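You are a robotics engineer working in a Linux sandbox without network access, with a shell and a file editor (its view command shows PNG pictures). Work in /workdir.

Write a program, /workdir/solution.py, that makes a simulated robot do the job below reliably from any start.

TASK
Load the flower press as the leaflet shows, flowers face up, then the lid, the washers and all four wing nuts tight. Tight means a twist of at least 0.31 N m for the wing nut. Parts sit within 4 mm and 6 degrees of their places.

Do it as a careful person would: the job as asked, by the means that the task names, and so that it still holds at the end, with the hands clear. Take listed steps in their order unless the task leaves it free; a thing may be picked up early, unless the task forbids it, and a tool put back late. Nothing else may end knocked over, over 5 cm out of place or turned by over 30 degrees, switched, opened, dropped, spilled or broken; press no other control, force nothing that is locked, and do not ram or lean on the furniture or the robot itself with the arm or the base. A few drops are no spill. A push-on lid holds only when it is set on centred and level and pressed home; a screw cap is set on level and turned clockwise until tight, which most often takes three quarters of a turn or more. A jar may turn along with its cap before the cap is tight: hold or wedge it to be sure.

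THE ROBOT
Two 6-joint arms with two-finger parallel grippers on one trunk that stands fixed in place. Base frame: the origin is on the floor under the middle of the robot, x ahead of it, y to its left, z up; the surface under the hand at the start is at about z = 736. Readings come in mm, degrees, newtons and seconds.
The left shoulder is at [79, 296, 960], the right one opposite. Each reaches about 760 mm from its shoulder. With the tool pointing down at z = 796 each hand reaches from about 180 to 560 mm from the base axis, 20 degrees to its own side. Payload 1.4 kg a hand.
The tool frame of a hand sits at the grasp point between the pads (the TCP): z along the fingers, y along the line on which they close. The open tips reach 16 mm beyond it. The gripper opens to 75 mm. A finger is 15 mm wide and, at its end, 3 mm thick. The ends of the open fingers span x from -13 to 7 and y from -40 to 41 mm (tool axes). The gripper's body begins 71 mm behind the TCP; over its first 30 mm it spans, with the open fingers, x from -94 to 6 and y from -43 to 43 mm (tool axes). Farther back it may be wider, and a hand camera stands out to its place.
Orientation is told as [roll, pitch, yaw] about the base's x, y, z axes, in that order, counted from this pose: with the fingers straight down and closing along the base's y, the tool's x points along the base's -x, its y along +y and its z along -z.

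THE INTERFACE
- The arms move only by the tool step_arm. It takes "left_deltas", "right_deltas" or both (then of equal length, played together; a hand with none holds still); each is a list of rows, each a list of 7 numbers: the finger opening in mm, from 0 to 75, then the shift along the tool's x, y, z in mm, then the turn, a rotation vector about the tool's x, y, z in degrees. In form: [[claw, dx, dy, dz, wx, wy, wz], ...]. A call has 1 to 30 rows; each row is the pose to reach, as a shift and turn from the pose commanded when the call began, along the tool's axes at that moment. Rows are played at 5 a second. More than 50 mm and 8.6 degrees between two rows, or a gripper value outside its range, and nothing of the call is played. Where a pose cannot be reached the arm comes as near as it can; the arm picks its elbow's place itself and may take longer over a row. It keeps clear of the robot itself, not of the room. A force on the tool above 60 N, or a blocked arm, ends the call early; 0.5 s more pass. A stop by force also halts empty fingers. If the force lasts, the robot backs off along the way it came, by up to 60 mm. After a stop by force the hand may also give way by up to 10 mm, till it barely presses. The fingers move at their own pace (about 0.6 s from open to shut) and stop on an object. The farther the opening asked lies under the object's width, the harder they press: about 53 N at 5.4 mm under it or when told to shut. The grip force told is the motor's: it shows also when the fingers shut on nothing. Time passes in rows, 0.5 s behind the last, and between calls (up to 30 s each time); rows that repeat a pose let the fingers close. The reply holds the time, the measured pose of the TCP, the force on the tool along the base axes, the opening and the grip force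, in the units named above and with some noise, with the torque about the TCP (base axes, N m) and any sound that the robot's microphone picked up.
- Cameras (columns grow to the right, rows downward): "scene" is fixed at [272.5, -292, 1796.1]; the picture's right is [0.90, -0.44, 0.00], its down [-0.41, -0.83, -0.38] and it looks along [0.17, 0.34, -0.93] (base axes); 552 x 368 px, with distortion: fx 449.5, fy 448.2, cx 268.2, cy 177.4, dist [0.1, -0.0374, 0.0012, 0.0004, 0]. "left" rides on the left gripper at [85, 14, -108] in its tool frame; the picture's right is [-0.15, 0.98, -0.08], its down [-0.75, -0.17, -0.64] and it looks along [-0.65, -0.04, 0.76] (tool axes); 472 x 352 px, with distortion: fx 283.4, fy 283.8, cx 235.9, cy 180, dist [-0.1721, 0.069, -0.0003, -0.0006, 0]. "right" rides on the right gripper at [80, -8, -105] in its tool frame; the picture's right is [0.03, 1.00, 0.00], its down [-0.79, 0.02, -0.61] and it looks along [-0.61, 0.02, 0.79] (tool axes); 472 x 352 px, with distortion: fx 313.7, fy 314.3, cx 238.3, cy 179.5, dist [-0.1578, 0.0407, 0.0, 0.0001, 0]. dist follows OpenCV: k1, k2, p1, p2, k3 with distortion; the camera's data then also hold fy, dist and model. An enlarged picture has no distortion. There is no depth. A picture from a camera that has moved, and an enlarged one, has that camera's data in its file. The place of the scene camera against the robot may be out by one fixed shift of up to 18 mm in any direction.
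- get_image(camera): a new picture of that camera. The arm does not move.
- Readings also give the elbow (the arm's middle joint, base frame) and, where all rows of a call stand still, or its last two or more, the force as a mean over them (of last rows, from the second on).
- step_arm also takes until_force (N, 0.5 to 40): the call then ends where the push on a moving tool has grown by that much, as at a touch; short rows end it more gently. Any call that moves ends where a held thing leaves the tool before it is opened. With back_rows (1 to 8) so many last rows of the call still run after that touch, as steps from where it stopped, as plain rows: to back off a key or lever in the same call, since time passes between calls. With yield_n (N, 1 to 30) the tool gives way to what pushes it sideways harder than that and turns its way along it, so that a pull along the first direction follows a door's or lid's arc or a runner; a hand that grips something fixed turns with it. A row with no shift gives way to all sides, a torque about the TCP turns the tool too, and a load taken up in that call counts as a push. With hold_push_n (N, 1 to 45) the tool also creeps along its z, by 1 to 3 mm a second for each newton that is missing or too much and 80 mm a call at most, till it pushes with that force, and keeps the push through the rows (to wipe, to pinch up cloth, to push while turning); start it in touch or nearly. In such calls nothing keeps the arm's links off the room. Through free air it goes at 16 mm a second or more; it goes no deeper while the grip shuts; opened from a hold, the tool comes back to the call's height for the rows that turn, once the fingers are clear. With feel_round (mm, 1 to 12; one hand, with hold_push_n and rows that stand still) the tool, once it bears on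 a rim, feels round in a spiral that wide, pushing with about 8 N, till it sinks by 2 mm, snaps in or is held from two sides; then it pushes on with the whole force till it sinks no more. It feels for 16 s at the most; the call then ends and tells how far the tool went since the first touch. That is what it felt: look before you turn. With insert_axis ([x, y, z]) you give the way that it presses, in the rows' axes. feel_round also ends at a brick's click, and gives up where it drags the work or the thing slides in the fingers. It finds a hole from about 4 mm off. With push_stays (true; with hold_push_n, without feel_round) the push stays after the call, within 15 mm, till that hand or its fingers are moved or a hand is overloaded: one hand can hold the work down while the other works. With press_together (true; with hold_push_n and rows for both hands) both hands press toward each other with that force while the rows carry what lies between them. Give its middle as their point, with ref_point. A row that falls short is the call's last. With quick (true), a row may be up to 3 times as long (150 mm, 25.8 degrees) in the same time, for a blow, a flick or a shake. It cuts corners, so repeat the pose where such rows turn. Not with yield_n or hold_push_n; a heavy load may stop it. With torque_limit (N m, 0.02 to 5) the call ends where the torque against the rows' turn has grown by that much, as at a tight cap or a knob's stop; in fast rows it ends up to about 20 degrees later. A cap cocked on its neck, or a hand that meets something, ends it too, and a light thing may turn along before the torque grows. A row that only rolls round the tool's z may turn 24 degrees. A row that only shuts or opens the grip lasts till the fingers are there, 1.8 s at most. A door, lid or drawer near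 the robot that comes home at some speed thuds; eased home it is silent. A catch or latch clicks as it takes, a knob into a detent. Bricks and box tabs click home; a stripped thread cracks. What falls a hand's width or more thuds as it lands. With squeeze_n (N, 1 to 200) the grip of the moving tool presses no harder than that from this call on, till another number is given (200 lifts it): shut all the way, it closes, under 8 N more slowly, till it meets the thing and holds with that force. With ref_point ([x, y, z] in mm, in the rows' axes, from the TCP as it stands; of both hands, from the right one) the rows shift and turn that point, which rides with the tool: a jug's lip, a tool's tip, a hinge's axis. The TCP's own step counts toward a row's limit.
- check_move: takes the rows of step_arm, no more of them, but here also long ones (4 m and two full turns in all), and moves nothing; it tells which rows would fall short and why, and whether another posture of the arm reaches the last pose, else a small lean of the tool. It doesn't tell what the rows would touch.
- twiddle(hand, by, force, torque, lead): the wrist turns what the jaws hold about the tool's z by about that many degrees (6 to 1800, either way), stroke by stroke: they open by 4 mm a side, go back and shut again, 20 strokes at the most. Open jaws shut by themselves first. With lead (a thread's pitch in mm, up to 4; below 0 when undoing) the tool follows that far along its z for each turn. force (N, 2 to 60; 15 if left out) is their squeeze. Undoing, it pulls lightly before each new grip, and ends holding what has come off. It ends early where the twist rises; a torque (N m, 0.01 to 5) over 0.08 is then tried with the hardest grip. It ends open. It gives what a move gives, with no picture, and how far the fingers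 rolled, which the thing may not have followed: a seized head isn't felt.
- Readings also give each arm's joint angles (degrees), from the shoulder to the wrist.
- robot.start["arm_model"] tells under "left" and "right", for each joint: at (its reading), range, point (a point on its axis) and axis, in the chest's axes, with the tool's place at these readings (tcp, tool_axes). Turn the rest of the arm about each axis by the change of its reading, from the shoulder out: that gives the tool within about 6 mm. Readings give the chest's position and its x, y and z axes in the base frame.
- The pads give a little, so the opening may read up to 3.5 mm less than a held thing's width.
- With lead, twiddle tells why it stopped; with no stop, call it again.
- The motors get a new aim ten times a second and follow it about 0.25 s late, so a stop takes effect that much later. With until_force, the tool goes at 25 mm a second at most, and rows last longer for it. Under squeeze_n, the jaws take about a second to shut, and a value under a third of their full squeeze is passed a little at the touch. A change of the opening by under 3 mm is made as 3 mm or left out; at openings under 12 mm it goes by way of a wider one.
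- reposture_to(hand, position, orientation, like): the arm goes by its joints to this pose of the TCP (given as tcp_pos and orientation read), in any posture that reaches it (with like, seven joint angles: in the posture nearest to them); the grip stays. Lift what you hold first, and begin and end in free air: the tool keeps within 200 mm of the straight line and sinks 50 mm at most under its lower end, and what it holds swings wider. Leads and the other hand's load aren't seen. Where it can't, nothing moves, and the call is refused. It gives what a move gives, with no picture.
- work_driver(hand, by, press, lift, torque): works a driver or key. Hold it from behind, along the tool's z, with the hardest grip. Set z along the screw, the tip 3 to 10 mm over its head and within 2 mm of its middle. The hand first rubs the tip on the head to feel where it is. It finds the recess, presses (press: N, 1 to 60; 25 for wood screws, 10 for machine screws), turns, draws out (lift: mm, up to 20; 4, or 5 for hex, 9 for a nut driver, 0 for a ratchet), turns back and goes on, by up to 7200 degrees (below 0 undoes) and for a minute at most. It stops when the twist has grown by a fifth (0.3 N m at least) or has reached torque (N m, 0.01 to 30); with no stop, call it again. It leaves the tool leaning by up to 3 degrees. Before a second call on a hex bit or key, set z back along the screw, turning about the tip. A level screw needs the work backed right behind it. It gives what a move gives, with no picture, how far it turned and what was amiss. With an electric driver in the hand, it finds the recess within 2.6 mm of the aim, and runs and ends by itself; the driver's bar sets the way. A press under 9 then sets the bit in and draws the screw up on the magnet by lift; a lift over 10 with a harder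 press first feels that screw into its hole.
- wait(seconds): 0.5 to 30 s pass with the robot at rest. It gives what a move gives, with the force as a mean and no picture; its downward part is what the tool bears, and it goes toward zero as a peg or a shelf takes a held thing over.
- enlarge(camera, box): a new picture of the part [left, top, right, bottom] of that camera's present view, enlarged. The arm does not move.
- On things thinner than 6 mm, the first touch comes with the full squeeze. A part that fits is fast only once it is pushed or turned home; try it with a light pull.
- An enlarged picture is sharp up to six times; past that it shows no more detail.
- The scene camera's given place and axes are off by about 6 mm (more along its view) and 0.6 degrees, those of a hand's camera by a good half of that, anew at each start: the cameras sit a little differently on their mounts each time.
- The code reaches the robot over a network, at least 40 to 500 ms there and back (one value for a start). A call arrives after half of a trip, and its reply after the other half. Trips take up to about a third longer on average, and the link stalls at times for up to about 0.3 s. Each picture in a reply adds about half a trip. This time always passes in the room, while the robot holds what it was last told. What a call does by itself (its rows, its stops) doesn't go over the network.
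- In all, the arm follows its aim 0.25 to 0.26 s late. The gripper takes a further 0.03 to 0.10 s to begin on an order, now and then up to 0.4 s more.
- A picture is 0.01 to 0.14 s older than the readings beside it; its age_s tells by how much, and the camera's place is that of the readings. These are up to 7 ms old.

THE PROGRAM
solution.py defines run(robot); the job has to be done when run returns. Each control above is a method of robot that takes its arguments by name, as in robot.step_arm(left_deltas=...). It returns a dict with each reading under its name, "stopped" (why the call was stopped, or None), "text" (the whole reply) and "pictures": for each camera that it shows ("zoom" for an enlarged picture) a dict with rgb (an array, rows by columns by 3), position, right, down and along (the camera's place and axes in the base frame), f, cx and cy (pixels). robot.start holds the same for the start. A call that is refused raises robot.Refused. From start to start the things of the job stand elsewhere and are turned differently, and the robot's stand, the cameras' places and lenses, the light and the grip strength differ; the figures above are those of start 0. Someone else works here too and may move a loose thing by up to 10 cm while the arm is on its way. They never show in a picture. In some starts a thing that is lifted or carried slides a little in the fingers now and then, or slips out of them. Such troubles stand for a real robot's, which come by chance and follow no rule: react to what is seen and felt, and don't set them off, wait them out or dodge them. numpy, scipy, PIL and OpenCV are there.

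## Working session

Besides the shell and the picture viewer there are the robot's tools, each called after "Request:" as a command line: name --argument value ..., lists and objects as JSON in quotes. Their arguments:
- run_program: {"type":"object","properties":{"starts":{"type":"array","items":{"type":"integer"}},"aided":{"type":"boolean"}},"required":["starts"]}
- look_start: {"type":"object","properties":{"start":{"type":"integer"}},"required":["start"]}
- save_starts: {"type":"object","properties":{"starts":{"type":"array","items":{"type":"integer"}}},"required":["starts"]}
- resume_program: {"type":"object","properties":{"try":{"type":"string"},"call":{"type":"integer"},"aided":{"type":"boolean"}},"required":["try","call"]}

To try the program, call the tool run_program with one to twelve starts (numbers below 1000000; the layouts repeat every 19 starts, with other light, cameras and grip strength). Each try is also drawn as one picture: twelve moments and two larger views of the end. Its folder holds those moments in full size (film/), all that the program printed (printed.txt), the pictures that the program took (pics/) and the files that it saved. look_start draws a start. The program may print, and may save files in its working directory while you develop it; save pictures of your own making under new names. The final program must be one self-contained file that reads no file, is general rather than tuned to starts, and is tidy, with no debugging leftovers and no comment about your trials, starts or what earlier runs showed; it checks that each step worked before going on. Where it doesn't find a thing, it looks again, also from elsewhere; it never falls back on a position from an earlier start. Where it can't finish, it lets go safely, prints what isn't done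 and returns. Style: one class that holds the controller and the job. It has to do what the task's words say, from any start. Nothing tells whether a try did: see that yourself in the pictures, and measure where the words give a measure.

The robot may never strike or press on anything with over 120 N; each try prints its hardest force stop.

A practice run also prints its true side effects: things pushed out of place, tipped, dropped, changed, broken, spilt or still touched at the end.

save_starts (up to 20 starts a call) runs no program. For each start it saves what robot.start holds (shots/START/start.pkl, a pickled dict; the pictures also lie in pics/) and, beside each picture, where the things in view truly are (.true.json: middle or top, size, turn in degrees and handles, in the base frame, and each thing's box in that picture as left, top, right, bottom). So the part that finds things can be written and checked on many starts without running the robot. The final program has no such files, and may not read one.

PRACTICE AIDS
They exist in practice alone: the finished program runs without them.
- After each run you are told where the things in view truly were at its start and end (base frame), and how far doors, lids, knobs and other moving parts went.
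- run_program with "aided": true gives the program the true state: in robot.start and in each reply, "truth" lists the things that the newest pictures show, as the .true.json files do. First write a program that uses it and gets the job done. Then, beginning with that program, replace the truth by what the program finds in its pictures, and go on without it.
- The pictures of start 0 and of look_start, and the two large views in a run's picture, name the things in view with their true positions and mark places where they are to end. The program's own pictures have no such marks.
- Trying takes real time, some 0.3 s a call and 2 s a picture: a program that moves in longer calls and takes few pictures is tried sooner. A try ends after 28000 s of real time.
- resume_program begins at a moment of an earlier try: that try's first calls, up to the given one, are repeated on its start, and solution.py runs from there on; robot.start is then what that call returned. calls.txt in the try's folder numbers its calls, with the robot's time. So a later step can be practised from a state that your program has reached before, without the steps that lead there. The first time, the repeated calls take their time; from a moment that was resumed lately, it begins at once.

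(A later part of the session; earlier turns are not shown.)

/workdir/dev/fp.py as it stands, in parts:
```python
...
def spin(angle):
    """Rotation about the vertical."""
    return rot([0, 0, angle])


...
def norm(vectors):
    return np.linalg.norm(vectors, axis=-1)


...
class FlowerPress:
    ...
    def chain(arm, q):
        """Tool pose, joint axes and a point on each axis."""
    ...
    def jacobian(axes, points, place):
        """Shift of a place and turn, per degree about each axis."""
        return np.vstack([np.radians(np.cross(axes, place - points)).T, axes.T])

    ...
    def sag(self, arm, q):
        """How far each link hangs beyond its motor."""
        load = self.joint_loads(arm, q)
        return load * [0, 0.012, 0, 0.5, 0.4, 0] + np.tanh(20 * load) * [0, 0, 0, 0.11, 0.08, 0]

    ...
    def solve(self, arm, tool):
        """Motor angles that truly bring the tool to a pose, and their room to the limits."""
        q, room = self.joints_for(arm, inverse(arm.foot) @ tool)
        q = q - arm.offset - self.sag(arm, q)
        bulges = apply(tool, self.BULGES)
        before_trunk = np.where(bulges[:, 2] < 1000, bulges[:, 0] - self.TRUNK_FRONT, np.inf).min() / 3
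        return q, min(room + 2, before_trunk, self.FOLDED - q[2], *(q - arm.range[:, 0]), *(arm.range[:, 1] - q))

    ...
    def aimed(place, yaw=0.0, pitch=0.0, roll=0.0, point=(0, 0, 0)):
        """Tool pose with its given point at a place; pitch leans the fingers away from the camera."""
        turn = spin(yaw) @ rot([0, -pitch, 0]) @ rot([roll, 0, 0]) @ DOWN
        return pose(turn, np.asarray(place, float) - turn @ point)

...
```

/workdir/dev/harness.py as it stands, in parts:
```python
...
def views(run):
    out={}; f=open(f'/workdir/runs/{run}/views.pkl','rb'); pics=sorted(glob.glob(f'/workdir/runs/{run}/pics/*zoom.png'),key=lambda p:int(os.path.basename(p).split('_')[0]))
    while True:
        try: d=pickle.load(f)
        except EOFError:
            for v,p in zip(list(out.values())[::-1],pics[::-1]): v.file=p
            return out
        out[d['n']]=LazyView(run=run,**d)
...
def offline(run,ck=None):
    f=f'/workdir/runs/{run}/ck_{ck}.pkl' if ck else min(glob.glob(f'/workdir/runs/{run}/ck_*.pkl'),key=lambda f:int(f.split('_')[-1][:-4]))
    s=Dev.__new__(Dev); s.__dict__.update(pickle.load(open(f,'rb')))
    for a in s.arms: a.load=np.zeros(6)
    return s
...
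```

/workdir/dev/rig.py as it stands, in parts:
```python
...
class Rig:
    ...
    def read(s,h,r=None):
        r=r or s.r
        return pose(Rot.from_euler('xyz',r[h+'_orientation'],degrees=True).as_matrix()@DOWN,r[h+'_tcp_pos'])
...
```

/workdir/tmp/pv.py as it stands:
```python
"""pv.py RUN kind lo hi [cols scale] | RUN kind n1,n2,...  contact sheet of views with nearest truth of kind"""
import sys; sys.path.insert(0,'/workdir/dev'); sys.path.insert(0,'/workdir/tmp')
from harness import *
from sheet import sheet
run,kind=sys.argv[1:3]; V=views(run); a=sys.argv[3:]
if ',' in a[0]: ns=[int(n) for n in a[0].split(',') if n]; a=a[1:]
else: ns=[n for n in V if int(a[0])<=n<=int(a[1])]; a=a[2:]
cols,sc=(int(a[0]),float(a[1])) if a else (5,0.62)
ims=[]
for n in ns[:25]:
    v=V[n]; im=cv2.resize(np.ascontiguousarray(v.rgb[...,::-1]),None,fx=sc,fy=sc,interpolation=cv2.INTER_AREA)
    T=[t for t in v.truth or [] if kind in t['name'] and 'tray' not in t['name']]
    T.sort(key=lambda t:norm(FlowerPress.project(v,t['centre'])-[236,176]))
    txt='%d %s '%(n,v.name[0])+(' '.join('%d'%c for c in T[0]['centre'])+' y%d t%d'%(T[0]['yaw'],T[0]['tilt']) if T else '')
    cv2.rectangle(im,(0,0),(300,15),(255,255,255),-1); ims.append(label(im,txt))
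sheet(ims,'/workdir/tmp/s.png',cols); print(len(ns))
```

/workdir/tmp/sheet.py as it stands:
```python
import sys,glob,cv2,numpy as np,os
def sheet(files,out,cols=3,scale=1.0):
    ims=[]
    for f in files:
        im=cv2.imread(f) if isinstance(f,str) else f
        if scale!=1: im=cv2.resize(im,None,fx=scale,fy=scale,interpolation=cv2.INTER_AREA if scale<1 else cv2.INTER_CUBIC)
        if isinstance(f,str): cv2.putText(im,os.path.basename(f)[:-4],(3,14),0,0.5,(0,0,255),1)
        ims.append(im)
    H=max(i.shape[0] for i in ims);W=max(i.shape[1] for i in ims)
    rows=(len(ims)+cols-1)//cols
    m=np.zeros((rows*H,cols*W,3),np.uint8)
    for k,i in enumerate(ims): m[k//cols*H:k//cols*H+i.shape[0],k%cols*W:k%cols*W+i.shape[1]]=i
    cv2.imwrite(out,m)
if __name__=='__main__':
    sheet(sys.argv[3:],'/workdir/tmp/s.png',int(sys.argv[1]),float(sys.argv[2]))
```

```bash
cd /workdir && cat > tmp/a6.py <<'E'
import sys; sys.path.insert(0,'/workdir/dev')
from harness import *
for k in (7,9,10,11,12,13,14,15,16,17,18):
    run=f'029_start{k}'; s=offline(run); V=views(run)
    for arm in s.arms:
        arm.offset=np.zeros(6); arm.foot=np.eye(4)
        vs=[V[n] for n in sorted(V) if n<92 and V[n].name==arm.name and V[n].f<400]
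        tg=[s.solve(arm,s.aimed([x,y*arm.side,742+h],-yaw*arm.side,p,r*arm.side))[0] for x,y,h,yaw,p,r in s.TOUR]
        tg=np.array([q+s.sag(arm,q) for q in tg]); an=np.array([v.angles for v in vs])
        d=np.diff(tg,axis=0); A=[];b=[]
        for q,a,dd in zip(tg[1:],an[1:],d):
            tool,axes,pts=s.chain(arm,q); Ji=np.linalg.inv(s.jacobian(axes,pts,np.array([300,300*arm.side,950.])))
            for j in range(6):
                if abs(dd[j])>2: A.append(np.r_[Ji[j],np.eye(6)[j]*np.sign(dd[j])]); b.append(a[j]-q[j])
        A=np.array(A);b=np.array(b)
        x0=np.linalg.lstsq(A[:,6:],b,rcond=None)[0]; x=np.linalg.lstsq(A,b,rcond=None)[0]
        print(k,arm.name[0],'%.2f -> %.2f'%(np.std(b-A[:,6:]@x0),np.std(b-A@x)),x[:6],arm.links,arm.crank,arm.shoulder,arm.zero)
E
python3 tmp/a6.py
```

```text
7 l 0.14 -> 0.14 [ 0.02 -0.04  0.14  0.05 -0.03 -0.01] [ 19.95 264.01 252.24  74.04] [ 43.97  -0.04 166.3 ] [ 60. 300. 960.] [  0.01  -0.02  13.78 -13.76  90.     0.  ]
7 r 0.15 -> 0.14 [ 0.03  0.22 -0.02  0.02 -0.01 -0.06] [ 19.98 263.97 252.21  74.02] [ 44.05  -0.01 166.21] [  60. -300.  960.] [  0.    -0.02  13.79 -13.77  90.     0.01]
9 l 0.16 -> 0.15 [ 0.08  0.19 -0.26  0.01  0.04 -0.04] [ 20.05 263.95 252.19  74.01] [ 44.     0.07 166.27] [ 60. 300. 960.] [ -0.    -0.    13.78 -13.78  90.    -0.01]
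9 r 0.15 -> 0.15 [-0.02  0.17  0.2   0.02  0.02  0.02] [ 19.99 264.02 252.22  73.96] [ 44.01   0.   166.35] [  60. -300.  960.] [  0.     0.01  13.75 -13.75  90.    -0.  ]
10 l 0.14 -> 0.12 [ 0.44  0.06  0.06 -0.04  0.03  0.02] [ 19.98 263.98 252.3   74.01] [ 43.93  -0.01 166.24] [ 60. 300. 960.] [  0.01   0.02  13.75 -13.77  90.01   0.01]
10 r 0.15 -> 0.14 [ 0.23 -0.15  0.35 -0.    0.02  0.04] [ 19.99 264.04 252.25  73.93] [ 43.97  -0.07 166.33] [  60. -300.  960.] [ -0.01  -0.01  13.75 -13.75  90.    -0.01]
11 l 0.23 -> 0.23 [-0.15 -0.14  0.28  0.03  0.01  0.02] [ 19.98 264.03 252.25  73.99] [ 44.03   0.07 166.24] [ 60. 300. 960.] [ -0.    -0.01  13.75 -13.74  90.    -0.01]
11 r 0.22 -> 0.22 [-0.02  0.17 -0.04  0.02  0.02  0.02] [ 19.99 263.99 252.25  74.06] [ 44.04   0.   166.29] [  60. -300.  960.] [ -0.    -0.01  13.77 -13.77  90.    -0.01]
12 l 0.18 -> 0.18 [ 0.14  0.14  0.09 -0.04 -0.   -0.02] [ 20.03 263.96 252.27  74.02] [ 44.01   0.02 166.29] [ 60. 300. 960.] [ -0.01   0.01  13.75 -13.77  90.    -0.01]
12 r 0.18 -> 0.18 [ 0.18  0.2   0.03 -0.01  0.01  0.04] [ 19.96 263.97 252.24  73.96] [ 44.06   0.02 166.33] [  60. -300.  960.] [ -0.    -0.02  13.78 -13.77  90.    -0.01]
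13 l 0.19 -> 0.19 [ 0.24  0.03  0.49 -0.06 -0.05 -0.  ] [ 19.97 264.03 252.31  74.06] [ 44.02   0.04 166.29] [ 60. 300. 960.] [  0.     0.02  13.75 -13.77  90.     0.  ]
13 r 0.20 -> 0.18 [ 0.17  0.35  0.35  0.03  0.01 -0.01] [ 19.98 264.03 252.29  74.02] [ 44.03  -0.07 166.24] [  60. -300.  960.] [ -0.01   0.01  13.74 -13.75  90.    -0.  ]
14 l 0.22 -> 0.22 [-0.01 -0.14 -0.21 -0.06  0.   -0.09] [ 19.95 264.04 252.22  73.97] [ 44.03   0.   166.34] [ 60. 300. 960.] [  0.    -0.01  13.76 -13.75  90.     0.  ]
14 r 0.26 -> 0.26 [ 0.11 -0.06 -0.13  0.01  0.05  0.07] [ 19.98 263.95 252.29  74.  ] [ 43.98  -0.04 166.25] [  60. -300.  960.] [ -0.01   0.01  13.76 -13.77  90.    -0.01]
15 l 0.16 -> 0.15 [ 0.4  -0.23  0.03 -0.02 -0.01  0.01] [ 19.98 264.03 252.25  74.  ] [ 43.91   0.03 166.29] [ 60. 300. 960.] [  0.01   0.    13.75 -13.77  90.     0.01]
15 r 0.18 -> 0.18 [ 0.02 -0.02 -0.11 -0.   -0.01  0.  ] [ 20.01 263.98 252.22  73.98] [ 44.05   0.02 166.34] [  60. -300.  960.] [ -0.    -0.01  13.77 -13.76  90.     0.  ]
16 l 0.26 -> 0.26 [ 0.37 -0.   -0.1  -0.1  -0.06 -0.04] [ 20.03 264.01 252.3   74.03] [ 44.05  -0.06 166.26] [ 60. 300. 960.] [ -0.     0.01  13.75 -13.75  90.    -0.  ]
16 r 0.21 -> 0.20 [ 0.24  0.51  0.14 -0.01  0.01  0.03] [ 20.05 264.   252.26  74.05] [ 44.02   0.04 166.27] [  60. -300.  960.] [  0.01   0.01  13.76 -13.76  90.     0.  ]
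17 l 0.21 -> 0.19 [ 0.09 -0.32  0.49  0.01  0.03 -0.02] [ 19.99 263.98 252.25  74.08] [ 43.98  -0.09 166.23] [ 60. 300. 960.] [  0.01  -0.    13.78 -13.77  90.     0.01]
17 r 0.24 -> 0.23 [-0.03  0.13  0.57  0.07 -0.08 -0.06] [ 20.02 263.98 252.24  73.94] [ 44.07  -0.06 166.3 ] [  60. -300.  960.] [  0.    -0.01  13.77 -13.76  90.     0.01]
18 l 0.17 -> 0.16 [ 0.16 -0.15  0.01 -0.04  0.02  0.03] [ 20.   264.   252.31  73.91] [ 43.96   0.04 166.31] [ 60. 300. 960.] [ -0.01   0.01  13.74 -13.75  90.    -0.01]
18 r 0.21 -> 0.20 [-0.08  0.11 -0.24 -0.01  0.09 -0.04] [ 19.95 264.   252.23  74.02] [ 44.    -0.07 166.28] [  60. -300.  960.] [ -0.01  -0.01  13.78 -13.76  90.    -0.  ]
```

```bash
cd /workdir && for k in 0 7 9 10 11 12 13 14 15 16 17 18; do echo "== $k $(grep -c '^  \[' runs/029_start$k/log.txt)"; grep '^  \[' runs/029_start$k/log.txt | head -6 | cut -c1-230; grep -v 'step_arm\|enlarge\|wait' runs/029_start$k/calls.txt | head -8 | tr '\n' ';'; echo; done
```

```text
== 0 0
1 0.8 s reposture_to;3 4.7 s reposture_to;
== 7 5
  [1168 step_arm] ['stopped in row 24 (right hand): the held thing left the tool; the commanded pose is now the measured one']
  [1227 step_arm] ["left hand out of reach, approached as far as the arm can: row 17 (row 17: the arm would meet the robot's body; short by 5.0 mm and 0.0 degrees)"]
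  [1236 step_arm] ["left hand out of reach, approached as far as the arm can: row 8 (row 8: the arm would meet the robot's body; short by 4.0 mm and 0.0 degrees)"]
  [1245 step_arm] ["left hand out of reach, approached as far as the arm can: row 13 (row 13: the arm would meet the robot's body; short by 7.0 mm and 0.0 degrees)"]
  [1254 step_arm] ["left hand out of reach, approached as far as the arm can: row 7 (row 7: the arm would meet the robot's body; short by 4.0 mm and 0.0 degrees)"]
1 0.8 s reposture_to;3 3.5 s reposture_to;1169 1501.3 s reposture_to;1228 1695.1 s reposture_to;1237 1736.7 s reposture_to;1246 1779.3 s reposture_to;1255 1820.0 s reposture_to;
== 9 1
  [775 step_arm] ["right hand out of reach, approached as far as the arm can: row 9 (row 9: the arm would meet the robot's body; short by 3.0 mm and 6.0 degrees)"]
1 0.8 s reposture_to;3 5.6 s reposture_to;776 1152.6 s reposture_to;
== 10 0
1 0.9 s reposture_to;3 4.2 s reposture_to;
== 11 0
1 0.9 s reposture_to;3 5.1 s reposture_to;
== 12 0
1 0.8 s reposture_to;3 3.7 s reposture_to;
== 13 0
1 0.8 s reposture_to;3 3.7 s reposture_to;
== 14 5
  [217 step_arm] ['stopped in row 26 (right hand): the held thing left the tool; the commanded pose is now the measured one']
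  [237 step_arm] ['stopped in row 30 (right hand): the held thing left the tool; the commanded pose is now the measured one']
  [259 step_arm] ['stopped in row 28 (right hand): the held thing left the tool; the commanded pose is now the measured one']
  [1277 step_arm] ["right hand out of reach, approached as far as the arm can: row 20 (row 20: the arm would meet the robot's body; short by 9.0 mm and 0.0 degrees)"]
  [1281 step_arm] ["right hand out of reach, approached as far as the arm can: row 2 (row 2: the arm would meet the robot's body; short by 13.0 mm and 1.0 degrees)"]
1 0.8 s reposture_to;3 3.5 s reposture_to;218 358.0 s reposture_to;238 391.6 s reposture_to;260 427.7 s reposture_to;
== 15 0
1 0.8 s reposture_to;3 3.4 s reposture_to;
== 16 138
  [1106 step_arm] ["right hand out of reach, approached as far as the arm can: row 11 (row 11: the arm would meet the robot's body; short by 4.0 mm and 4.0 degrees)"]
  [1108 step_arm] ["right hand out of reach, approached as far as the arm can: row 2 (row 2: the arm would meet the robot's body; short by 6.0 mm and 2.0 degrees)"]
  [1110 step_arm] ["right hand out of reach, approached as far as the arm can: row 2 (row 2: the arm would meet the robot's body; short by 8.0 mm and 2.0 degrees)"]
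  [1112 step_arm] ["right hand out of reach, approached as far as the arm can: row 2 (row 2: the arm would meet the robot's body; short by 8.0 mm and 2.0 degrees)"]
  [1114 step_arm] ["right hand out of reach, approached as far as the arm can: row 2 (row 2: the arm would meet the robot's body; short by 9.0 mm and 3.0 degrees)"]
  [1116 step_arm] ["right hand out of reach, approached as far as the arm can: row 2 (row 2: the arm would meet the robot's body; short by 13.0 mm and 4.0 degrees)"]
1 0.9 s reposture_to;3 4.1 s reposture_to;1107 1686.4 s reposture_to;1109 1688.7 s reposture_to;1111 1691.0 s reposture_to;1113 1693.2 s reposture_to;1115 1695.5 s reposture_to;1117 1697.8 s reposture_to;
== 17 0
1 0.9 s reposture_to;3 3.9 s reposture_to;
== 18 0
1 0.8 s reposture_to;3 5.1 s reposture_to;
```

```bash
cd /workdir && python3 tmp/ev.py 'CK STEP get_to_know' 'CK STEP arrange' 30 029_start14 029_start13 029_start17; awk '/CK washer 965/,0' runs/029_start16/log.txt | cut -c1-170 | head -60
```

```text
== 029_start14 5
 tray 506,217,748 l(np.float64(-153.87978348536325),70,5),-90,0,0,0 c3.0.. GRIP3.8
 base 488,-80,778 r(52,0,54),180,0,0,0 c3.1 B.89.. GRIP61.9 [217 step_arm] ['stopped in row 26 (right hand): the held thing left the tool; the command B.85
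 base 396,-44,778 r(52,0,54),180,0,0,0 c2.8 B.90.. GRIP61.9 [237 step_arm] ['stopped in row 30 (right hand): the held thing left the tool; the command B.89
 base 370,-34,778 r(52,0,54),180,0,0,0 c2.8 B.90.. GRIP61.9 [259 step_arm] ['stopped in row 28 (right hand): the held thing left the tool; the command B.90
 base 371,-28,778 l(52,0,54),180,0,0,0 c2.8 B.89!.. GRIP62.1 B.88 CK STEP arrange
== 029_start13 6
 tray 535,334,746 l(np.float64(-148.78099634924268),0,5),90,0,0,0 c3.0.. GRIP3.7
 nut 279,-137,745 r(0,0,13),90,0,45,0 c10.9 s.53/.93.. GRIP28.5 berth41 s.60/.90
 nut 326,-93,746 r(0,0,13),90,0,45,0 c5.7 s.39/.89... GRIP28.5 berth20 s.37/.88
 base 508,92,773 l(-52,0,54),0,0,0,0 c3.3 B.87.. GRIP58.4 B.87
 base 314,45,773 l(52,0,54),0,0,0,0 c2.8 B.93.. GRIP58.4 B.87
 base 320,41,773 l(52,0,54),0,0,0,0 c2.8 B.93.. GRIP58.4 B.86 CK STEP arrange
== 029_start17 21
 tray 563,341,756 l(np.float64(-135.68018238747405),70,5),90,0,0,0 c3.0.. GRIP3.4
 nut 353,-45,755 r(0,0,13),90,0,45,0 c6.4 s.48/.88.. GRIP28.6 berth41 s.48/.85
 nut 351,-94,754 None s.61/.75
 nut 351,-95,754 None
 nut 389,-81,754 None
 nut 382,-69,754 None
 nut 371,-60,754 None
 nut 358,-55,754 None
 nut 344,-55,754 None
 nut 331,-60,754 None
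 nut 321,-69,754 None
 nut 314,-81,754 None
 nut 311,-95,754 None
 nut 314,-108,754 None
 nut 321,-120,754 None
 nut 331,-129,754 None
 nut 344,-134,754 None
 nut 358,-134,754 None
 nut 371,-129,754 None DRAW41.6 s.44/.80
 nut 330,-101,758 r(0,0,6.5),0,14,0,0 c5.2 s.42/.92... GRIP2.2 berth0 s.46/.83
 base 512,98,784 l(-52,0,54),0,0,15,0 c3.5 B.92.. GRIP58.5 B.82 CK STEP arrange
CK washer 965 t=1477 real=2158
grasp washer [525.83 -63.73 765.15] ('right', [(0, 0, -4.5), 285, 0, 0, 0], 32, '2.7')
   spot washer 0.49 0.92 [526.69 -63.87 765.31] -0 0
   settled [-1.71 -0.47 -2.04 -0.33  0.34  0.43] [20.36 69.56 42.57 69.6  90.09 99.02]
   settled [-2.7  -0.3  -2.37 -0.59  0.45  0.13] [20.32 69.47 42.68 69.29 89.89 99.48]
   settled [-3.16 -1.31 -4.29 -0.66  0.76  0.11] [20.21 69.64 41.93 69.61 89.8  99.7 ]
   settled [-5.21 -2.11 -7.13 -0.97  0.96  0.11] [20.27 69.48 41.42 69.84 89.6  99.39]
   spot washer 0.71 0.74 [527.54 -63.   765.21] 1 0
grasp washer [ 529.11 -120.13  764.97] ('right', [(0, 0, -4.5), 285, 0, 0, 0], 32, '1.8')
   spot washer 0.48 0.90 [ 529.29 -121.64  765.26] 1 0
   settled [-1.13 -0.2  -1.05  0.37  0.25 -0.  ] [14.2  64.04 53.71 64.29 90.69 92.08]
   settled [ 0.21 -0.04 -0.41  0.4  -0.18 -0.16] [14.27 63.95 53.9  64.52 90.61 92.29]
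  seized 15.6 [ 3.23  2.61  8.84 -0.22 -0.4  -1.02]
   held 0.55 9 [-1.29  0.   -0.48 -0.46 12.02  0.67] 15.6
   held 0.69 9 [ 0.28 -0.33  0.16  1.18 10.2  -0.27] 15.6
   stud 0.95 [0.1  0.06] 0.5226657971707027
   bring 72.6 True [-0.02  0.05 -0.08 -0.26 -0.36  0.39] 1019
   held 0.69 9 [ 0.27  0.29 -0.36  0.37 11.   -0.25] 15.6
   stud 0.91 [ 0.31 -0.12] -0.8374546727197867
   off [  0.41  -0.83  -1.68  -2.79 -11.07   0.3 ]
   bring 72.6 False [-0.07  0.04 -0.05  1.11 -6.95 -0.29] 1032
   held 0.69 9 [ 0.    0.17  0.49 -1.07  0.71  1.86] 15.6
   stud 0.93 [-0.04  0.13] 0.03166481475489036
   off [-0.52  0.37  1.26 -0.88 -7.14  0.74]
   bring 72.6 False [-0.   -0.15 -0.16  0.51 -5.81 -0.32] 1045
   held 0.69 9 [ 4.33  0.94  0.13  0.57  8.87 -0.79] 15.6
   stud 0.98 [0.   0.07] -0.16855311057963718
   off [  3.68  -2.4    1.87  -0.82 -14.63  -0.61]
   bring 72.6 False [-0.07 -0.11 -0.31  1.5  -6.19  1.81] 1058
   held 0.69 9 [ 0.24  0.79 -1.02 -0.53 -1.18  0.22] 15.6
   stud 0.97 [ 0.05 -0.33] -0.5584036978453923
   off [ 0.33 -1.28 -1.32  1.29 -4.91  1.72]
   bring 72.6 False [-0.3  -0.02  0.42  1.62 -4.7   2.03] 1071
   held 0.74 9 [-5.9  -1.18 -0.1  -0.53 12.92  0.52] 15.6
   stud 0.92 [0.01 0.1 ] -0.1986037153282041
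   off [ -4.74   2.7   -2.98  -2.66 -16.91   2.3 ]
   bring 69.1 True [-0.04 -0.43  0.47  0.06 -0.5   0.1 ] 1075
   bring 61.6 True [-0.7  -1.45 -0.9  -0.47 -0.22  0.03] 1076
   held 0.82 9 [-4.67  0.74 -1.11  0.57 12.85 -2.02] 15.4
   stud 0.62 [-0.22 -0.14] 0.1271547942117195
  gate -4.0 -9.0 [ 2.41 -0.69 13.19 12.31  4.97  0.66] [ 0.2  -1.4  -1.2   0.02  0.05  0.01] 1078
   bring 74.6 False [ 0.66 -0.82  1.66 -0.4  -9.17 -0.83] 1079
   bring 72.6 False [ 0.29  0.42 -0.02  0.24 -4.11  0.5 ] 1090
   held 0.83 9 [ 1.6   1.99  1.15 -1.15 10.28  5.1 ] 15.4
   stud 0.58 [-0.09  0.21] 0.1394200878111178
   off [ -0.52  -1.36   1.94  -7.51 -12.6    1.5 ]
   bring 72.6 False [-0.27 -0.81 -0.5  -2.   -3.52  0.31] 1103
   held 0.81 9 [-5.07  3.41 -2.47 -0.18 12.35  0.84] 15.1
   stud 0.00 [0. 0.] 0.38453961523555336
   off [ -1.21  -5.44  -5.62  -6.14 -15.16   0.56]
  [1106 step_arm] ["right hand out of reach, approached as far as the arm can: row 11 (row 11: the arm would meet the robot's body; short by 4.0 mm and 4.0 degrees)"]
  [1108 step_arm] ["right hand out of reach, approached as far as the arm can: row 2 (row 2: the arm would meet the robot's body; short by 6.0 mm and 2.0 degrees)"]
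  [1110 step_arm] ["right hand out of reach, approached as far as the arm can: row 2 (row 2: the arm would meet the robot's body; short by 8.0 mm and 2.0 degrees)"]
  [1112 step_arm] ["right hand out of reach, approached as far as the arm can: row 2 (row 2: the arm would meet the robot's body; short by 8.0 mm and 2.0 degrees)"]
  [1114 step_arm] ["right hand out of reach, approached as far as the arm can: row 2 (row 2: the arm would meet the robot's body; short by 9.0 mm and 3.0 degrees)"]
  [1116 step_arm] ["right hand out of reach, approached as far as the arm can: row 2 (row 2: the arm would meet the robot's body; short by 13.0 mm and 4.0 degrees)"]
  [1118 step_arm] ["right hand out of reach, approached as far as the arm can: row 2 (row 2: the arm would meet the robot's body; short by 11.0 mm and 4.0 degrees)"]
  [1120 step_arm] ["right hand out of reach, approached as far as the arm can: row 2 (row 2: the arm would meet the robot's body; short by 15.0 mm and 5.0 degrees)"]
  [1122 step_arm] ["right hand out of reach, approached as far as the arm can: row 2 (row 2: the arm would meet the robot's body; short by 17.0 mm and 5.0 degrees)"]
  [1124 step_arm] ["right hand out of reach, approached as far as the arm can: row 2 (row 2: the arm would meet the robot's body; short by 18.0 mm and 6.0 degrees)"]
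```

```bash
cd /workdir && python3 tmp/pv.py 029_start16 washer 966 1110
```

```text
31
```

View /workdir/tmp/s.png

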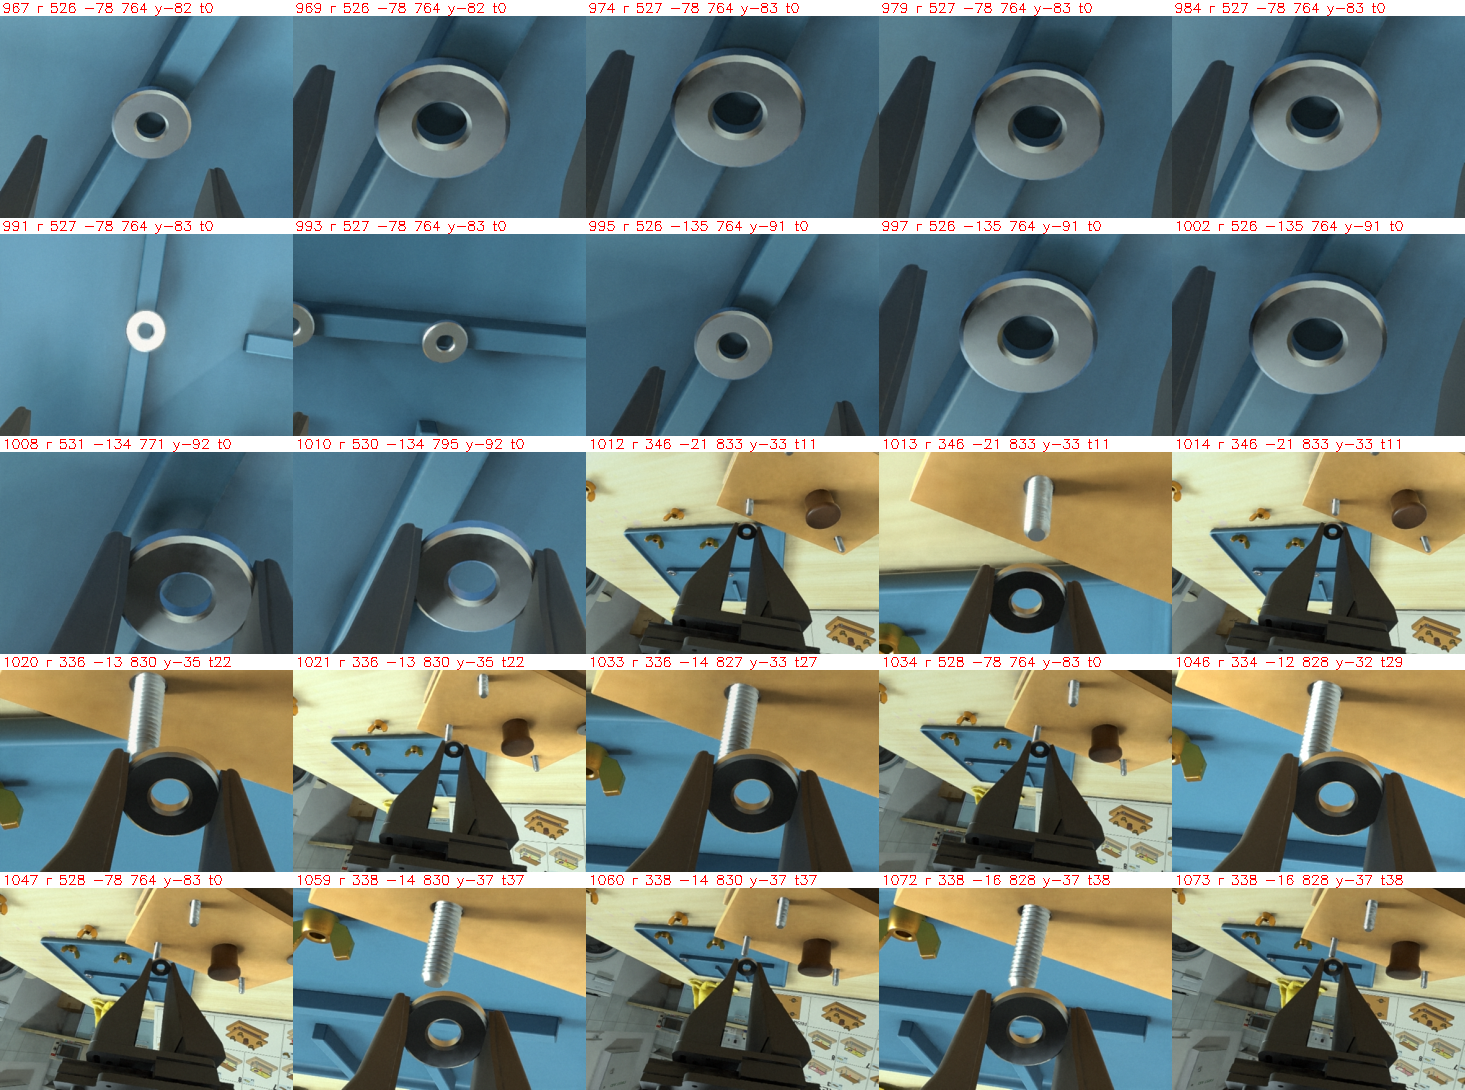

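```bash
cd /workdir && awk '/CK washer 1044/,0' runs/029_start13/log.txt | cut -c1-170 | head -34; python3 tmp/pv.py 029_start13 washer 1045 1105
```

```text
CK washer 1044 t=1529 real=2278
grasp washer [494.54 -75.91 754.11] ('right', [(0, 0, -4.5), 105, 0, 0, 0], 32, '1.3')
   spot washer 0.54 0.84 [494.1  -76.44 753.95] -0 0
   settled [ 0.46  0.29  0.02 -0.77 -0.57  0.07] [ 32.08  64.58  54.71  60.83  89.01 -73.1 ]
   settled [-0.57 -0.54 -0.05 -0.86 -0.25  0.14] [ 32.16  64.57  54.69  60.52  89.11 -73.38]
  seized 15.4 [ 0.29  0.48 -2.27  0.81  0.34 -0.32]
   held 0.89 1 [ 0.3  -0.02 -0.53  0.01  0.08  0.15] 15.4
   held 0.93 1 [ 0.24 -0.1  -0.22  0.63  0.81 -0.19] 15.4
   stud 0.95 [-0.12  0.04] -0.2793778726985465
   bring 70.6 True [ 0.23 -0.38 -0.2  -0.2  -0.34  0.58] 1066
   held 0.96 1 [-0.28  0.12  0.42 -0.5   0.02 -0.02] 15.4
   stud 0.92 [-0.07 -0.17] 3.3727291864713607
   off [-1.68 -0.63  3.86 -0.7  -0.3   0.46]
   bring 70.6 True [ 0.2   0.12 -0.01 -0.86 -0.65 -0.16] 1073
   held 0.96 1 [ 0.   -0.01 -0.02  0.   -0.14  0.01] 15.4
   stud 0.94 [ 0.05 -0.03] 4.048810555700129
   off [ 0.14  0.34  0.65 -0.85 -0.52 -0.16]
   bring 67.1 True [-0.22 -0.05 -0.21 -0.9  -0.47 -0.14] 1078
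   bring 59.9 False [ 0.53  0.01 -4.05 -0.45 -0.26 -0.  ] 1080
   held 0.96 1 [-0.03  0.01  0.    0.13 -0.42  0.03] 15.2
   stud 0.78 [-0.42 -0.01] 4.781469039603735
  gate -5.4 -8.7 [-0.06 -0.03 11.32  0.04 -0.3  -0.12] [-0.7  -2.1   1.1  -0.01 -0.06  0.01] 1082
   support 0.42
  sits False [ 0.58  0.21  0.09  0.03 -1.4  -0.09]
   support 0.40
  sits False [ 0.09  1.27  0.03 -0.13 -0.55 -1.18]
   support 0.60
  sits True [-0.57  4.04 -0.08  0.41  0.07 -0.51]
   spot washer 0.33 0.45 [267.51  15.95 794.61] 179 0
   spot washer 0.28 0.44 [271.18  16.28 794.61] -180 0
   spot washer 0.21 0.70 [318.74  38.39 794.71] -178 0
   spot washer 0.18 0.66 [318.01  46.54 794.65] -178 0
   spot washer 0.15 0.32 [256.55  19.28 794.62] 179 0
   spot washer 0.12 0.29 [251.43   5.58 794.56] 180 0
25
```

View /workdir/tmp/s.png

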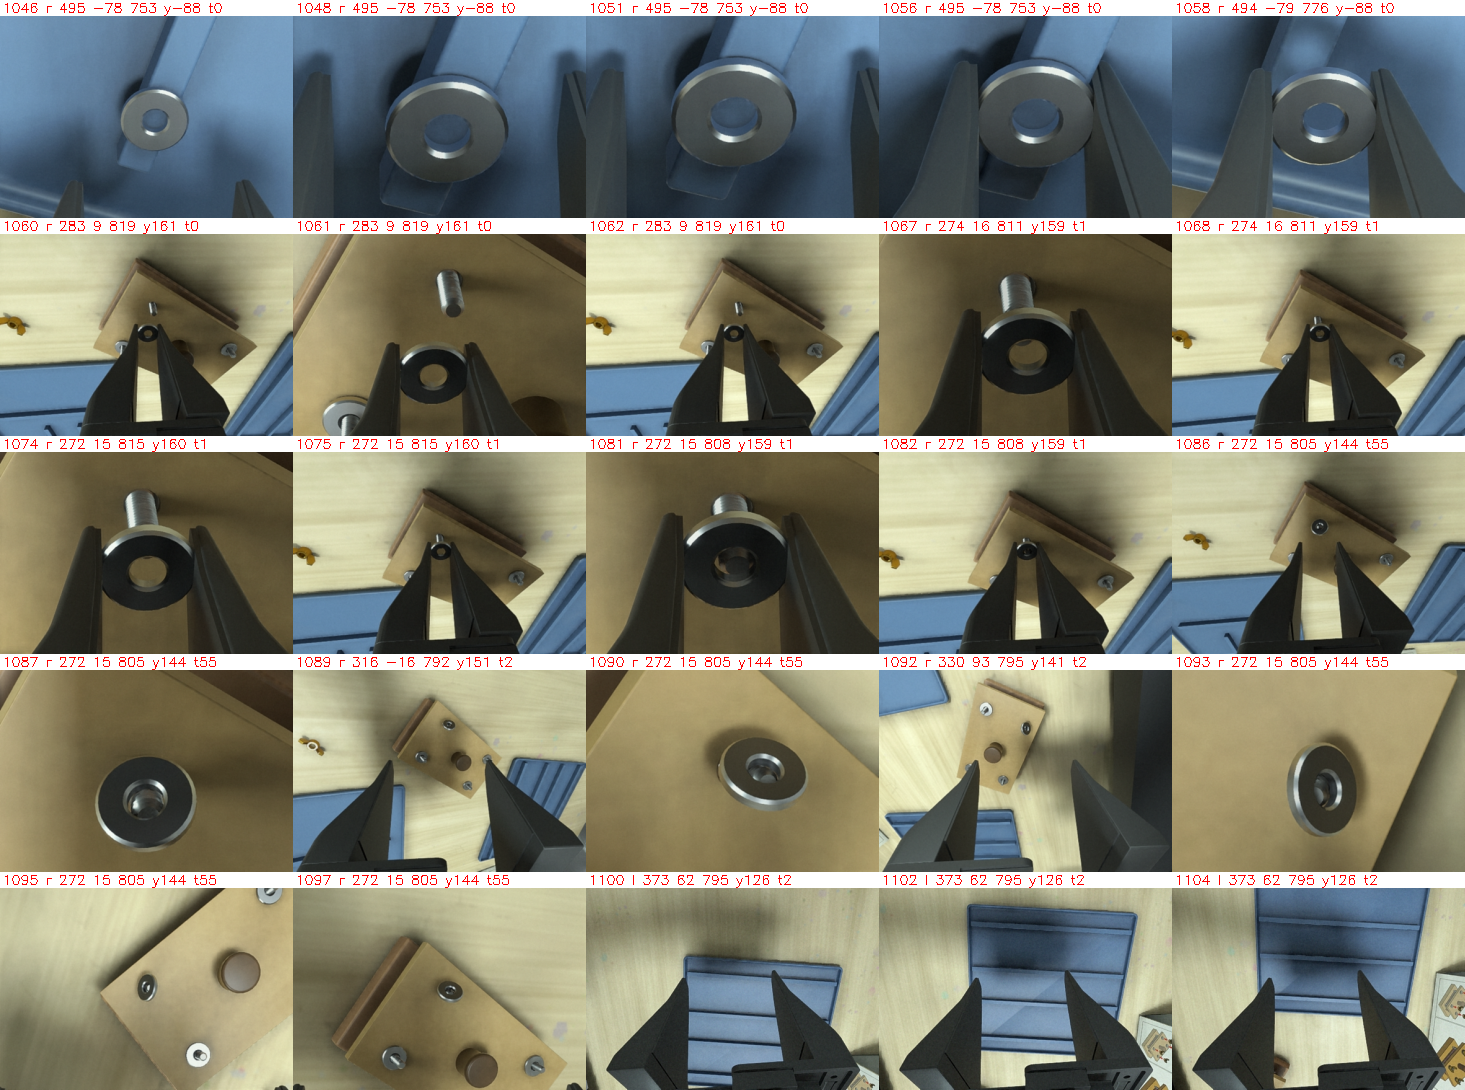

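```bash
cd /workdir && awk '/CK fern 690/,/CK lid/' runs/029_start13/log.txt | grep -v 'held\|settled' | cut -c1-150 | head -60; cat > tmp/a7.py <<'E'
import sys,re; sys.path.insert(0,'/workdir/dev')
from harness import *
for run in sorted(glob.glob('runs/02[89]_start*')):
    run=run[5:]; txt=open(f'runs/{run}/log.txt').read(); V=views(run); out=[]
    for m in re.finditer(r'sits True \[(.*?)\]\nCK (?:spacer|daisy|fern|pansy|lid) (\d+)',txt):
        n=int(m[2]); v=V[n-1]; off=np.array(m[1].split(),float)
        B=[t for t in v.truth+V[n-2].truth if 'base' in t['name']][0]
        C=max([t for t in v.truth if any(k in t['name'] for k in('spacer','blotter','lid')) and norm(np.array(t['centre'][:2])-B['centre'][:2])<20],key=lambda t:t['centre'][2])
        R=spin(B['yaw']); d=R.T@(np.array(C['centre'])-B['centre']); o=R.T@off[:3]; w=R.T@off[3:]
        out.append('%4.1f/%4.1f z%4.1f p%4.1f t%d'%(d[0],o[0],o[2],w[1],C['tilt']))
    print(run[-7:],' |'.join(out[3:]))
E
python3 tmp/a7.py
```

```text
CK fern 690 t=1045 real=1598
grasp card [545.66 401.87 754.2 ] ('left', [(0, 0, -0.4), 0, -13, 5, 0], 68, '7.7')
   spot card 0.78 0.91 [546.2  395.39 754.92] 80 0
  seized 45.8 [-0.15  0.03  0.31  0.22  0.07  0.  ]
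   bring 70.6 True [ 0.36 -0.13  0.15 -0.35 -0.53  0.01] 712
   off [ 0.91  0.2  -0.12 -0.44 -0.54 -0.05]
   bring 70.6 True [ 0.06  0.19 -0.05 -0.52 -0.35  0.04] 722
   off [-0.06  0.73 -0.39 -0.52 -0.36 -0.05]
   bring 67.1 True [ 0.54 -0.44  0.1  -0.71 -0.42 -0.06] 729
   bring 59.6 True [-0.41  0.88 -1.15 -0.21 -0.28 -0.11] 731
  gate -7.8 -9.0 [ 0.02 -0.72 20.52  0.28  0.1   0.24] [-2.1   2.3  -0.7  -0.01 -0.01  0.  ] 734
   bring 44.8 True [ 0.03  0.27 -0.51 -0.04 -0.51  0.03] 736
   off [ 0.26  0.72 -0.4  -0.06 -0.49  0.16]
   bring 44.8 True [ 0.38 -0.15 -0.45 -0.28 -0.47 -0.12] 740
   off [-0.56 -1.47 -0.61 -0.08 -0.51 -0.18]
   bring 44.8 True [-0.14  0.37 -0.57  0.08 -0.36  0.06] 744
   off [ 1.38  2.34 -0.43 -0.04 -0.3   0.16]
   bring 44.8 True [ 0.36  0.23 -0.43 -0.43 -0.16  0.1 ] 749
   off [-2.16 -2.38 -0.57 -0.42 -0.19 -0.16]
   bring 44.8 True [ 0.03  0.25  0.05 -0.38 -0.15 -0.13] 755
   off [ 2.74  3.43 -0.22 -0.4  -0.12  0.16]
   bring 44.6 True [ 0.05  0.29 -0.53 -0.47 -0.18 -0.07] 759
   bring 44.6 True [ 0.05  0.29 -0.53 -0.47 -0.18 -0.07] 759
  gate 2.5 1.8 [ 4.36 -0.37  5.01  0.41 -0.02  0.46] [-1.9   1.6  -0.9  -0.01 -0.02 -0.03] 762
   support 0.93
  sits True [ 1.96  1.75  0.68  1.81 -1.18  0.39]
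CK spacer 768 t=1134 real=1749
grasp tray [420.48 341.23 745.78] ('left', [(np.float64(-148.78099634924268), 70, 5), 90, 0, 0, 0], 26, '3.4')
  seized 3.7 [-0.92  0.95 -0.03 -0.39  0.3  -0.29]
CK STEP load_cards 797 t=1187 real=1808
grasp lid [ 548.88 -119.07  768.43] ('right', [(0, 0, 17), 60, 0, 0, 0], 50, '7.3')
   spot lid 0.45 0.90 [ 549.19 -118.44  769.24] 71 3
  seized 22.8 [ 0.9   0.22  0.32 -0.04 -0.09  0.13]
   bring 70.6 True [-0.25 -0.01 -0.36  0.12  0.04  0.04] 822
   off [-0.97  0.17 -0.49  0.14  0.   -0.01]
   bring 70.6 True [-0.02 -0.34 -0.36 -0.03 -0.23  0.27] 826
   off [ 0.26 -0.42 -0.38 -0.04 -0.24  0.33]
   bring 70.6 True [ 0.02 -0.16  0.32  0.12 -0.14  0.11] 834
   off [-0.3   0.28  0.3  -0.03 -0.09  0.15]
   bring 67.1 True [-0.19  0.11 -0.1   0.1  -0.24  0.15] 840
   bring 59.6 False [ 0.04  0.8   1.72  0.2  -0.3   0.04] 842
  gate -10.9 -9.0 [-0.6   0.44 13.95  0.13  0.37 -0.08] [-0.6  -1.5  -2.3   0.01 -0.03 -0.01] 845
   bring 43.8 False [-0.18 -0.61 -3.46 -0.16 -0.02  0.08] 848
   support 0.88
  sits True [ 0.27  0.64  1.99  1.37 -1.31 -0.1 ]
CK lid 854 t=1261 real=1916
_start0  0.0/ 0.7 z 0.4 p 0.0 t0 | 0.0/-1.1 z-0.5 p-0.1 t0 |-0.8/ 0.1 z 0.4 p 0.1 t0 | 0.0/-0.2 z-0.7 p 0.1 t0
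_start1  0.6/ 0.5 z-0.1 p-0.1 t0 |-0.2/-0.9 z-0.7 p-0.1 t0 | 0.0/-0.3 z 0.1 p-0.0 t0 | 0.0/ 0.2 z 0.7 p-0.8 t0 | 0.2/ 0.5 z 0.7 p-0.2 t0
_start2 -0.2/ 0.0 z-0.0 p 0.1 t0 |-0.6/-0.2 z-0.5 p-0.8 t0 | 0.0/ 0.1 z-0.2 p 0.1 t0 | 1.4/ 0.5 z-0.6 p-0.8 t0 |-0.6/-0.8 z 0.5 p 0.3 t0
_start3 -0.6/ 0.0 z 0.3 p 0.7 t0 | 0.0/-0.1 z-0.3 p 0.1 t0 | 0.0/-0.2 z-0.1 p-0.3 t0 |-5.6/ 2.1 z 0.3 p-0.6 t2 | 0.0/ 0.7 z 2.0 p 1.4 t2
_start4  0.6/-0.5 z-0.0 p-0.1 t0 | 0.6/-0.6 z-0.5 p-0.1 t0 | 0.6/-0.2 z-0.4 p 0.1 t0 |-1.1/-0.8 z-0.6 p 0.1 t0 | 0.0/ 0.8 z 0.3 p-0.2 t0
_start5 -0.6/-0.3 z 0.1 p 0.0 t0 |-0.6/ 0.1 z-0.4 p 0.0 t0 | 0.0/-0.4 z-0.0 p 0.2 t0 | 0.0/ 0.8 z-0.5 p 0.0 t0 | 0.0/-0.1 z 0.5 p 0.2 t0
_start6 -0.6/-0.0 z-0.1 p-0.1 t0 | 1.4/ 0.8 z-0.3 p 0.1 t0 | 0.8/ 0.4 z-0.0 p-0.4 t0 | 0.0/-0.5 z-0.3 p-0.0 t0 | 0.0/ 0.5 z 0.7 p-0.1 t0
_start8 -1.6/-1.2 z 0.1 p 0.2 t0 |-1.6/-0.9 z-0.5 p-0.1 t0 | 0.8/ 0.7 z 0.1 p 0.2 t0 | 1.4/ 1.4 z-0.2 p 0.9 t0 | 0.6/ 0.8 z 0.5 p 0.0 t0
_start0  0.0/ 0.2 z 0.5 p 0.2 t0 |-0.8/-1.4 z-0.5 p-0.2 t0 |-0.8/ 0.7 z 0.6 p 0.3 t0 | 0.0/ 0.2 z-0.7 p 0.2 t0 | 0.0/ 0.9 z 0.1 p-0.1 t0
start10  0.0/ 0.1 z-0.1 p-0.3 t0 | 0.8/ 0.3 z-0.1 p 0.2 t0 | 0.6/ 0.6 z 0.0 p-0.1 t0 | 0.8/-0.1 z-0.5 p 0.1 t0 | 0.8/ 0.1 z 0.4 p-0.2 t0
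start11  0.3/ 0.0 z 0.1 p 0.3 t0 | 0.0/-0.1 z-0.1 p-0.2 t0 | 0.0/-0.8 z-0.2 p-0.1 t0 | 1.4/ 0.3 z-0.6 p-0.5 t0 | 0.0/-0.3 z 0.2 p 0.1 t0
start12  0.6/ 0.6 z-0.2 p-0.2 t0 |-0.6/-2.4 z-0.9 p-0.1 t0 | 0.6/ 0.4 z-0.5 p 0.4 t0 |-0.8/-1.3 z-0.2 p 0.2 t0 |-0.8/-0.9 z 0.3 p 0.1 t0
start13  0.0/-0.2 z 0.1 p 0.1 t0 | 1.0/ 0.2 z-0.2 p 0.1 t0 |-0.6/-0.1 z-0.3 p-0.3 t0 | 3.6/ 2.6 z 0.7 p-2.2 t2 | 0.8/ 0.7 z 2.0 p-1.9 t2
start14  0.0/ 0.0 z 0.2 p 0.5 t0 | 0.8/ 0.0 z-0.2 p-0.4 t0 | 0.1/ 0.1 z-0.4 p-0.2 t0 | 0.8/ 0.8 z-0.4 p-0.4 t0 | 0.0/ 0.4 z 0.3 p-0.1 t0
start15  0.0/ 0.3 z 0.3 p-0.0 t0 |-0.6/ 0.1 z 0.1 p 0.1 t0
start16  0.5/-0.2 z-0.1 p 0.1 t0 | 0.5/-0.0 z-0.6 p 0.2 t0 | 0.0/-0.3 z-0.4 p-0.1 t0 |-0.5/-1.0 z 1.0 p 0.0 t0 | 0.0/-0.2 z 0.2 p 0.0 t0
start17 
start18 -0.5/-0.6 z-0.0 p 0.2 t0 |-1.4/ 0.1 z-0.9 p 0.1 t0 |-0.9/-1.0 z-0.7 p 0.1 t0 | 0.0/-0.7 z 0.2 p 0.5 t0 | 0.0/-0.9 z 0.2 p-0.0 t0
_start7 -0.8/-0.3 z 0.4 p 0.3 t0 |-1.5/-0.4 z-0.4 p-0.3 t0 |-0.8/-0.6 z 0.0 p 0.2 t0 | 0.0/-0.0 z-0.9 p-0.7 t0 |-0.1/-0.1 z 0.1 p 0.3 t0
_start9  0.3/-0.0 z 0.0 p 0.0 t0 |-0.6/-0.4 z-0.6 p 0.1 t0 | 0.0/-0.1 z-0.2 p 0.3 t0 | 1.4/ 0.6 z-0.5 p-0.6 t0 |-0.8/-0.5 z 0.4 p-0.1 t0
```

```bash
cd /workdir && grep -n 'seized 3.8' runs/029_start7/log.txt | tail -1; awk '/seized 3.8/{c++} c>=1 && /seized 3.8/{buf=""} {buf=buf"\n"$0} END{print buf}' runs/029_start7/log.txt | grep -v 'spot washer' | cut -c1-150 | head -24; python3 tmp/pv.py 029_start7 lid 1160 1226
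```

```text
449:  seized 3.8 [-3.   -1.86 -0.72 -0.85  1.07  0.5 ]

  seized 3.8 [-3.   -1.86 -0.72 -0.85  1.07  0.5 ]
   held 0.63 9 [ -8.62   0.24   0.63  -0.38 -12.21   0.2 ] 3.8
  [1168 step_arm] ['stopped in row 24 (right hand): the held thing left the tool; the commanded pose is now the measured one']
   spot base 0.19 0.33 [385.87 -28.01 776.35] -19 0
   spot base 0.18 0.38 [340.42 -11.96 776.39] -19 0
   spot base 0.16 0.29 [311.02  10.27 776.55] 70 0
   spot base 0.15 0.28 [360.86 -19.14 776.37] -19 0
   spot base 0.17 0.44 [319.83  29.75 776.12] 72 0
   spot base 0.12 0.22 [311.89  19.26 776.54] 83 0
   spot base 0.23 0.51 [315.12  29.98 776.45] 71 0
   spot base 0.22 0.36 [338.17 -12.56 776.54] -19 0
   spot base 0.19 0.32 [397.95 -33.39 776.51] -19 0
   spot base 0.18 0.36 [432.51 -45.4  776.52] -19 0
   spot base 0.17 0.26 [440.32 -13.48 776.48] 70 0
   spot base 0.17 0.34 [278.06   8.73 776.5 ] -20 0
   spot base 0.31 0.42 [330.78  75.34 776.51] 71 0
   spot base 0.28 0.43 [312.27  22.41 776.45] 71 0
   spot base 0.27 0.42 [322.48  51.39 776.51] 71 0
   spot base 0.16 0.26 [305.74  23.93 776.51] 83 0
   spot base 0.16 0.28 [388.01 -38.38 776.52] -19 0
   spot base 0.15 0.29 [310.85  82.85 776.47] 76 0
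   spot base 0.24 0.54 [304.37  21.44 776.49] 71 0
   spot base 0.22 0.46 [327.03 -13.14 776.54] -19 0
26
```

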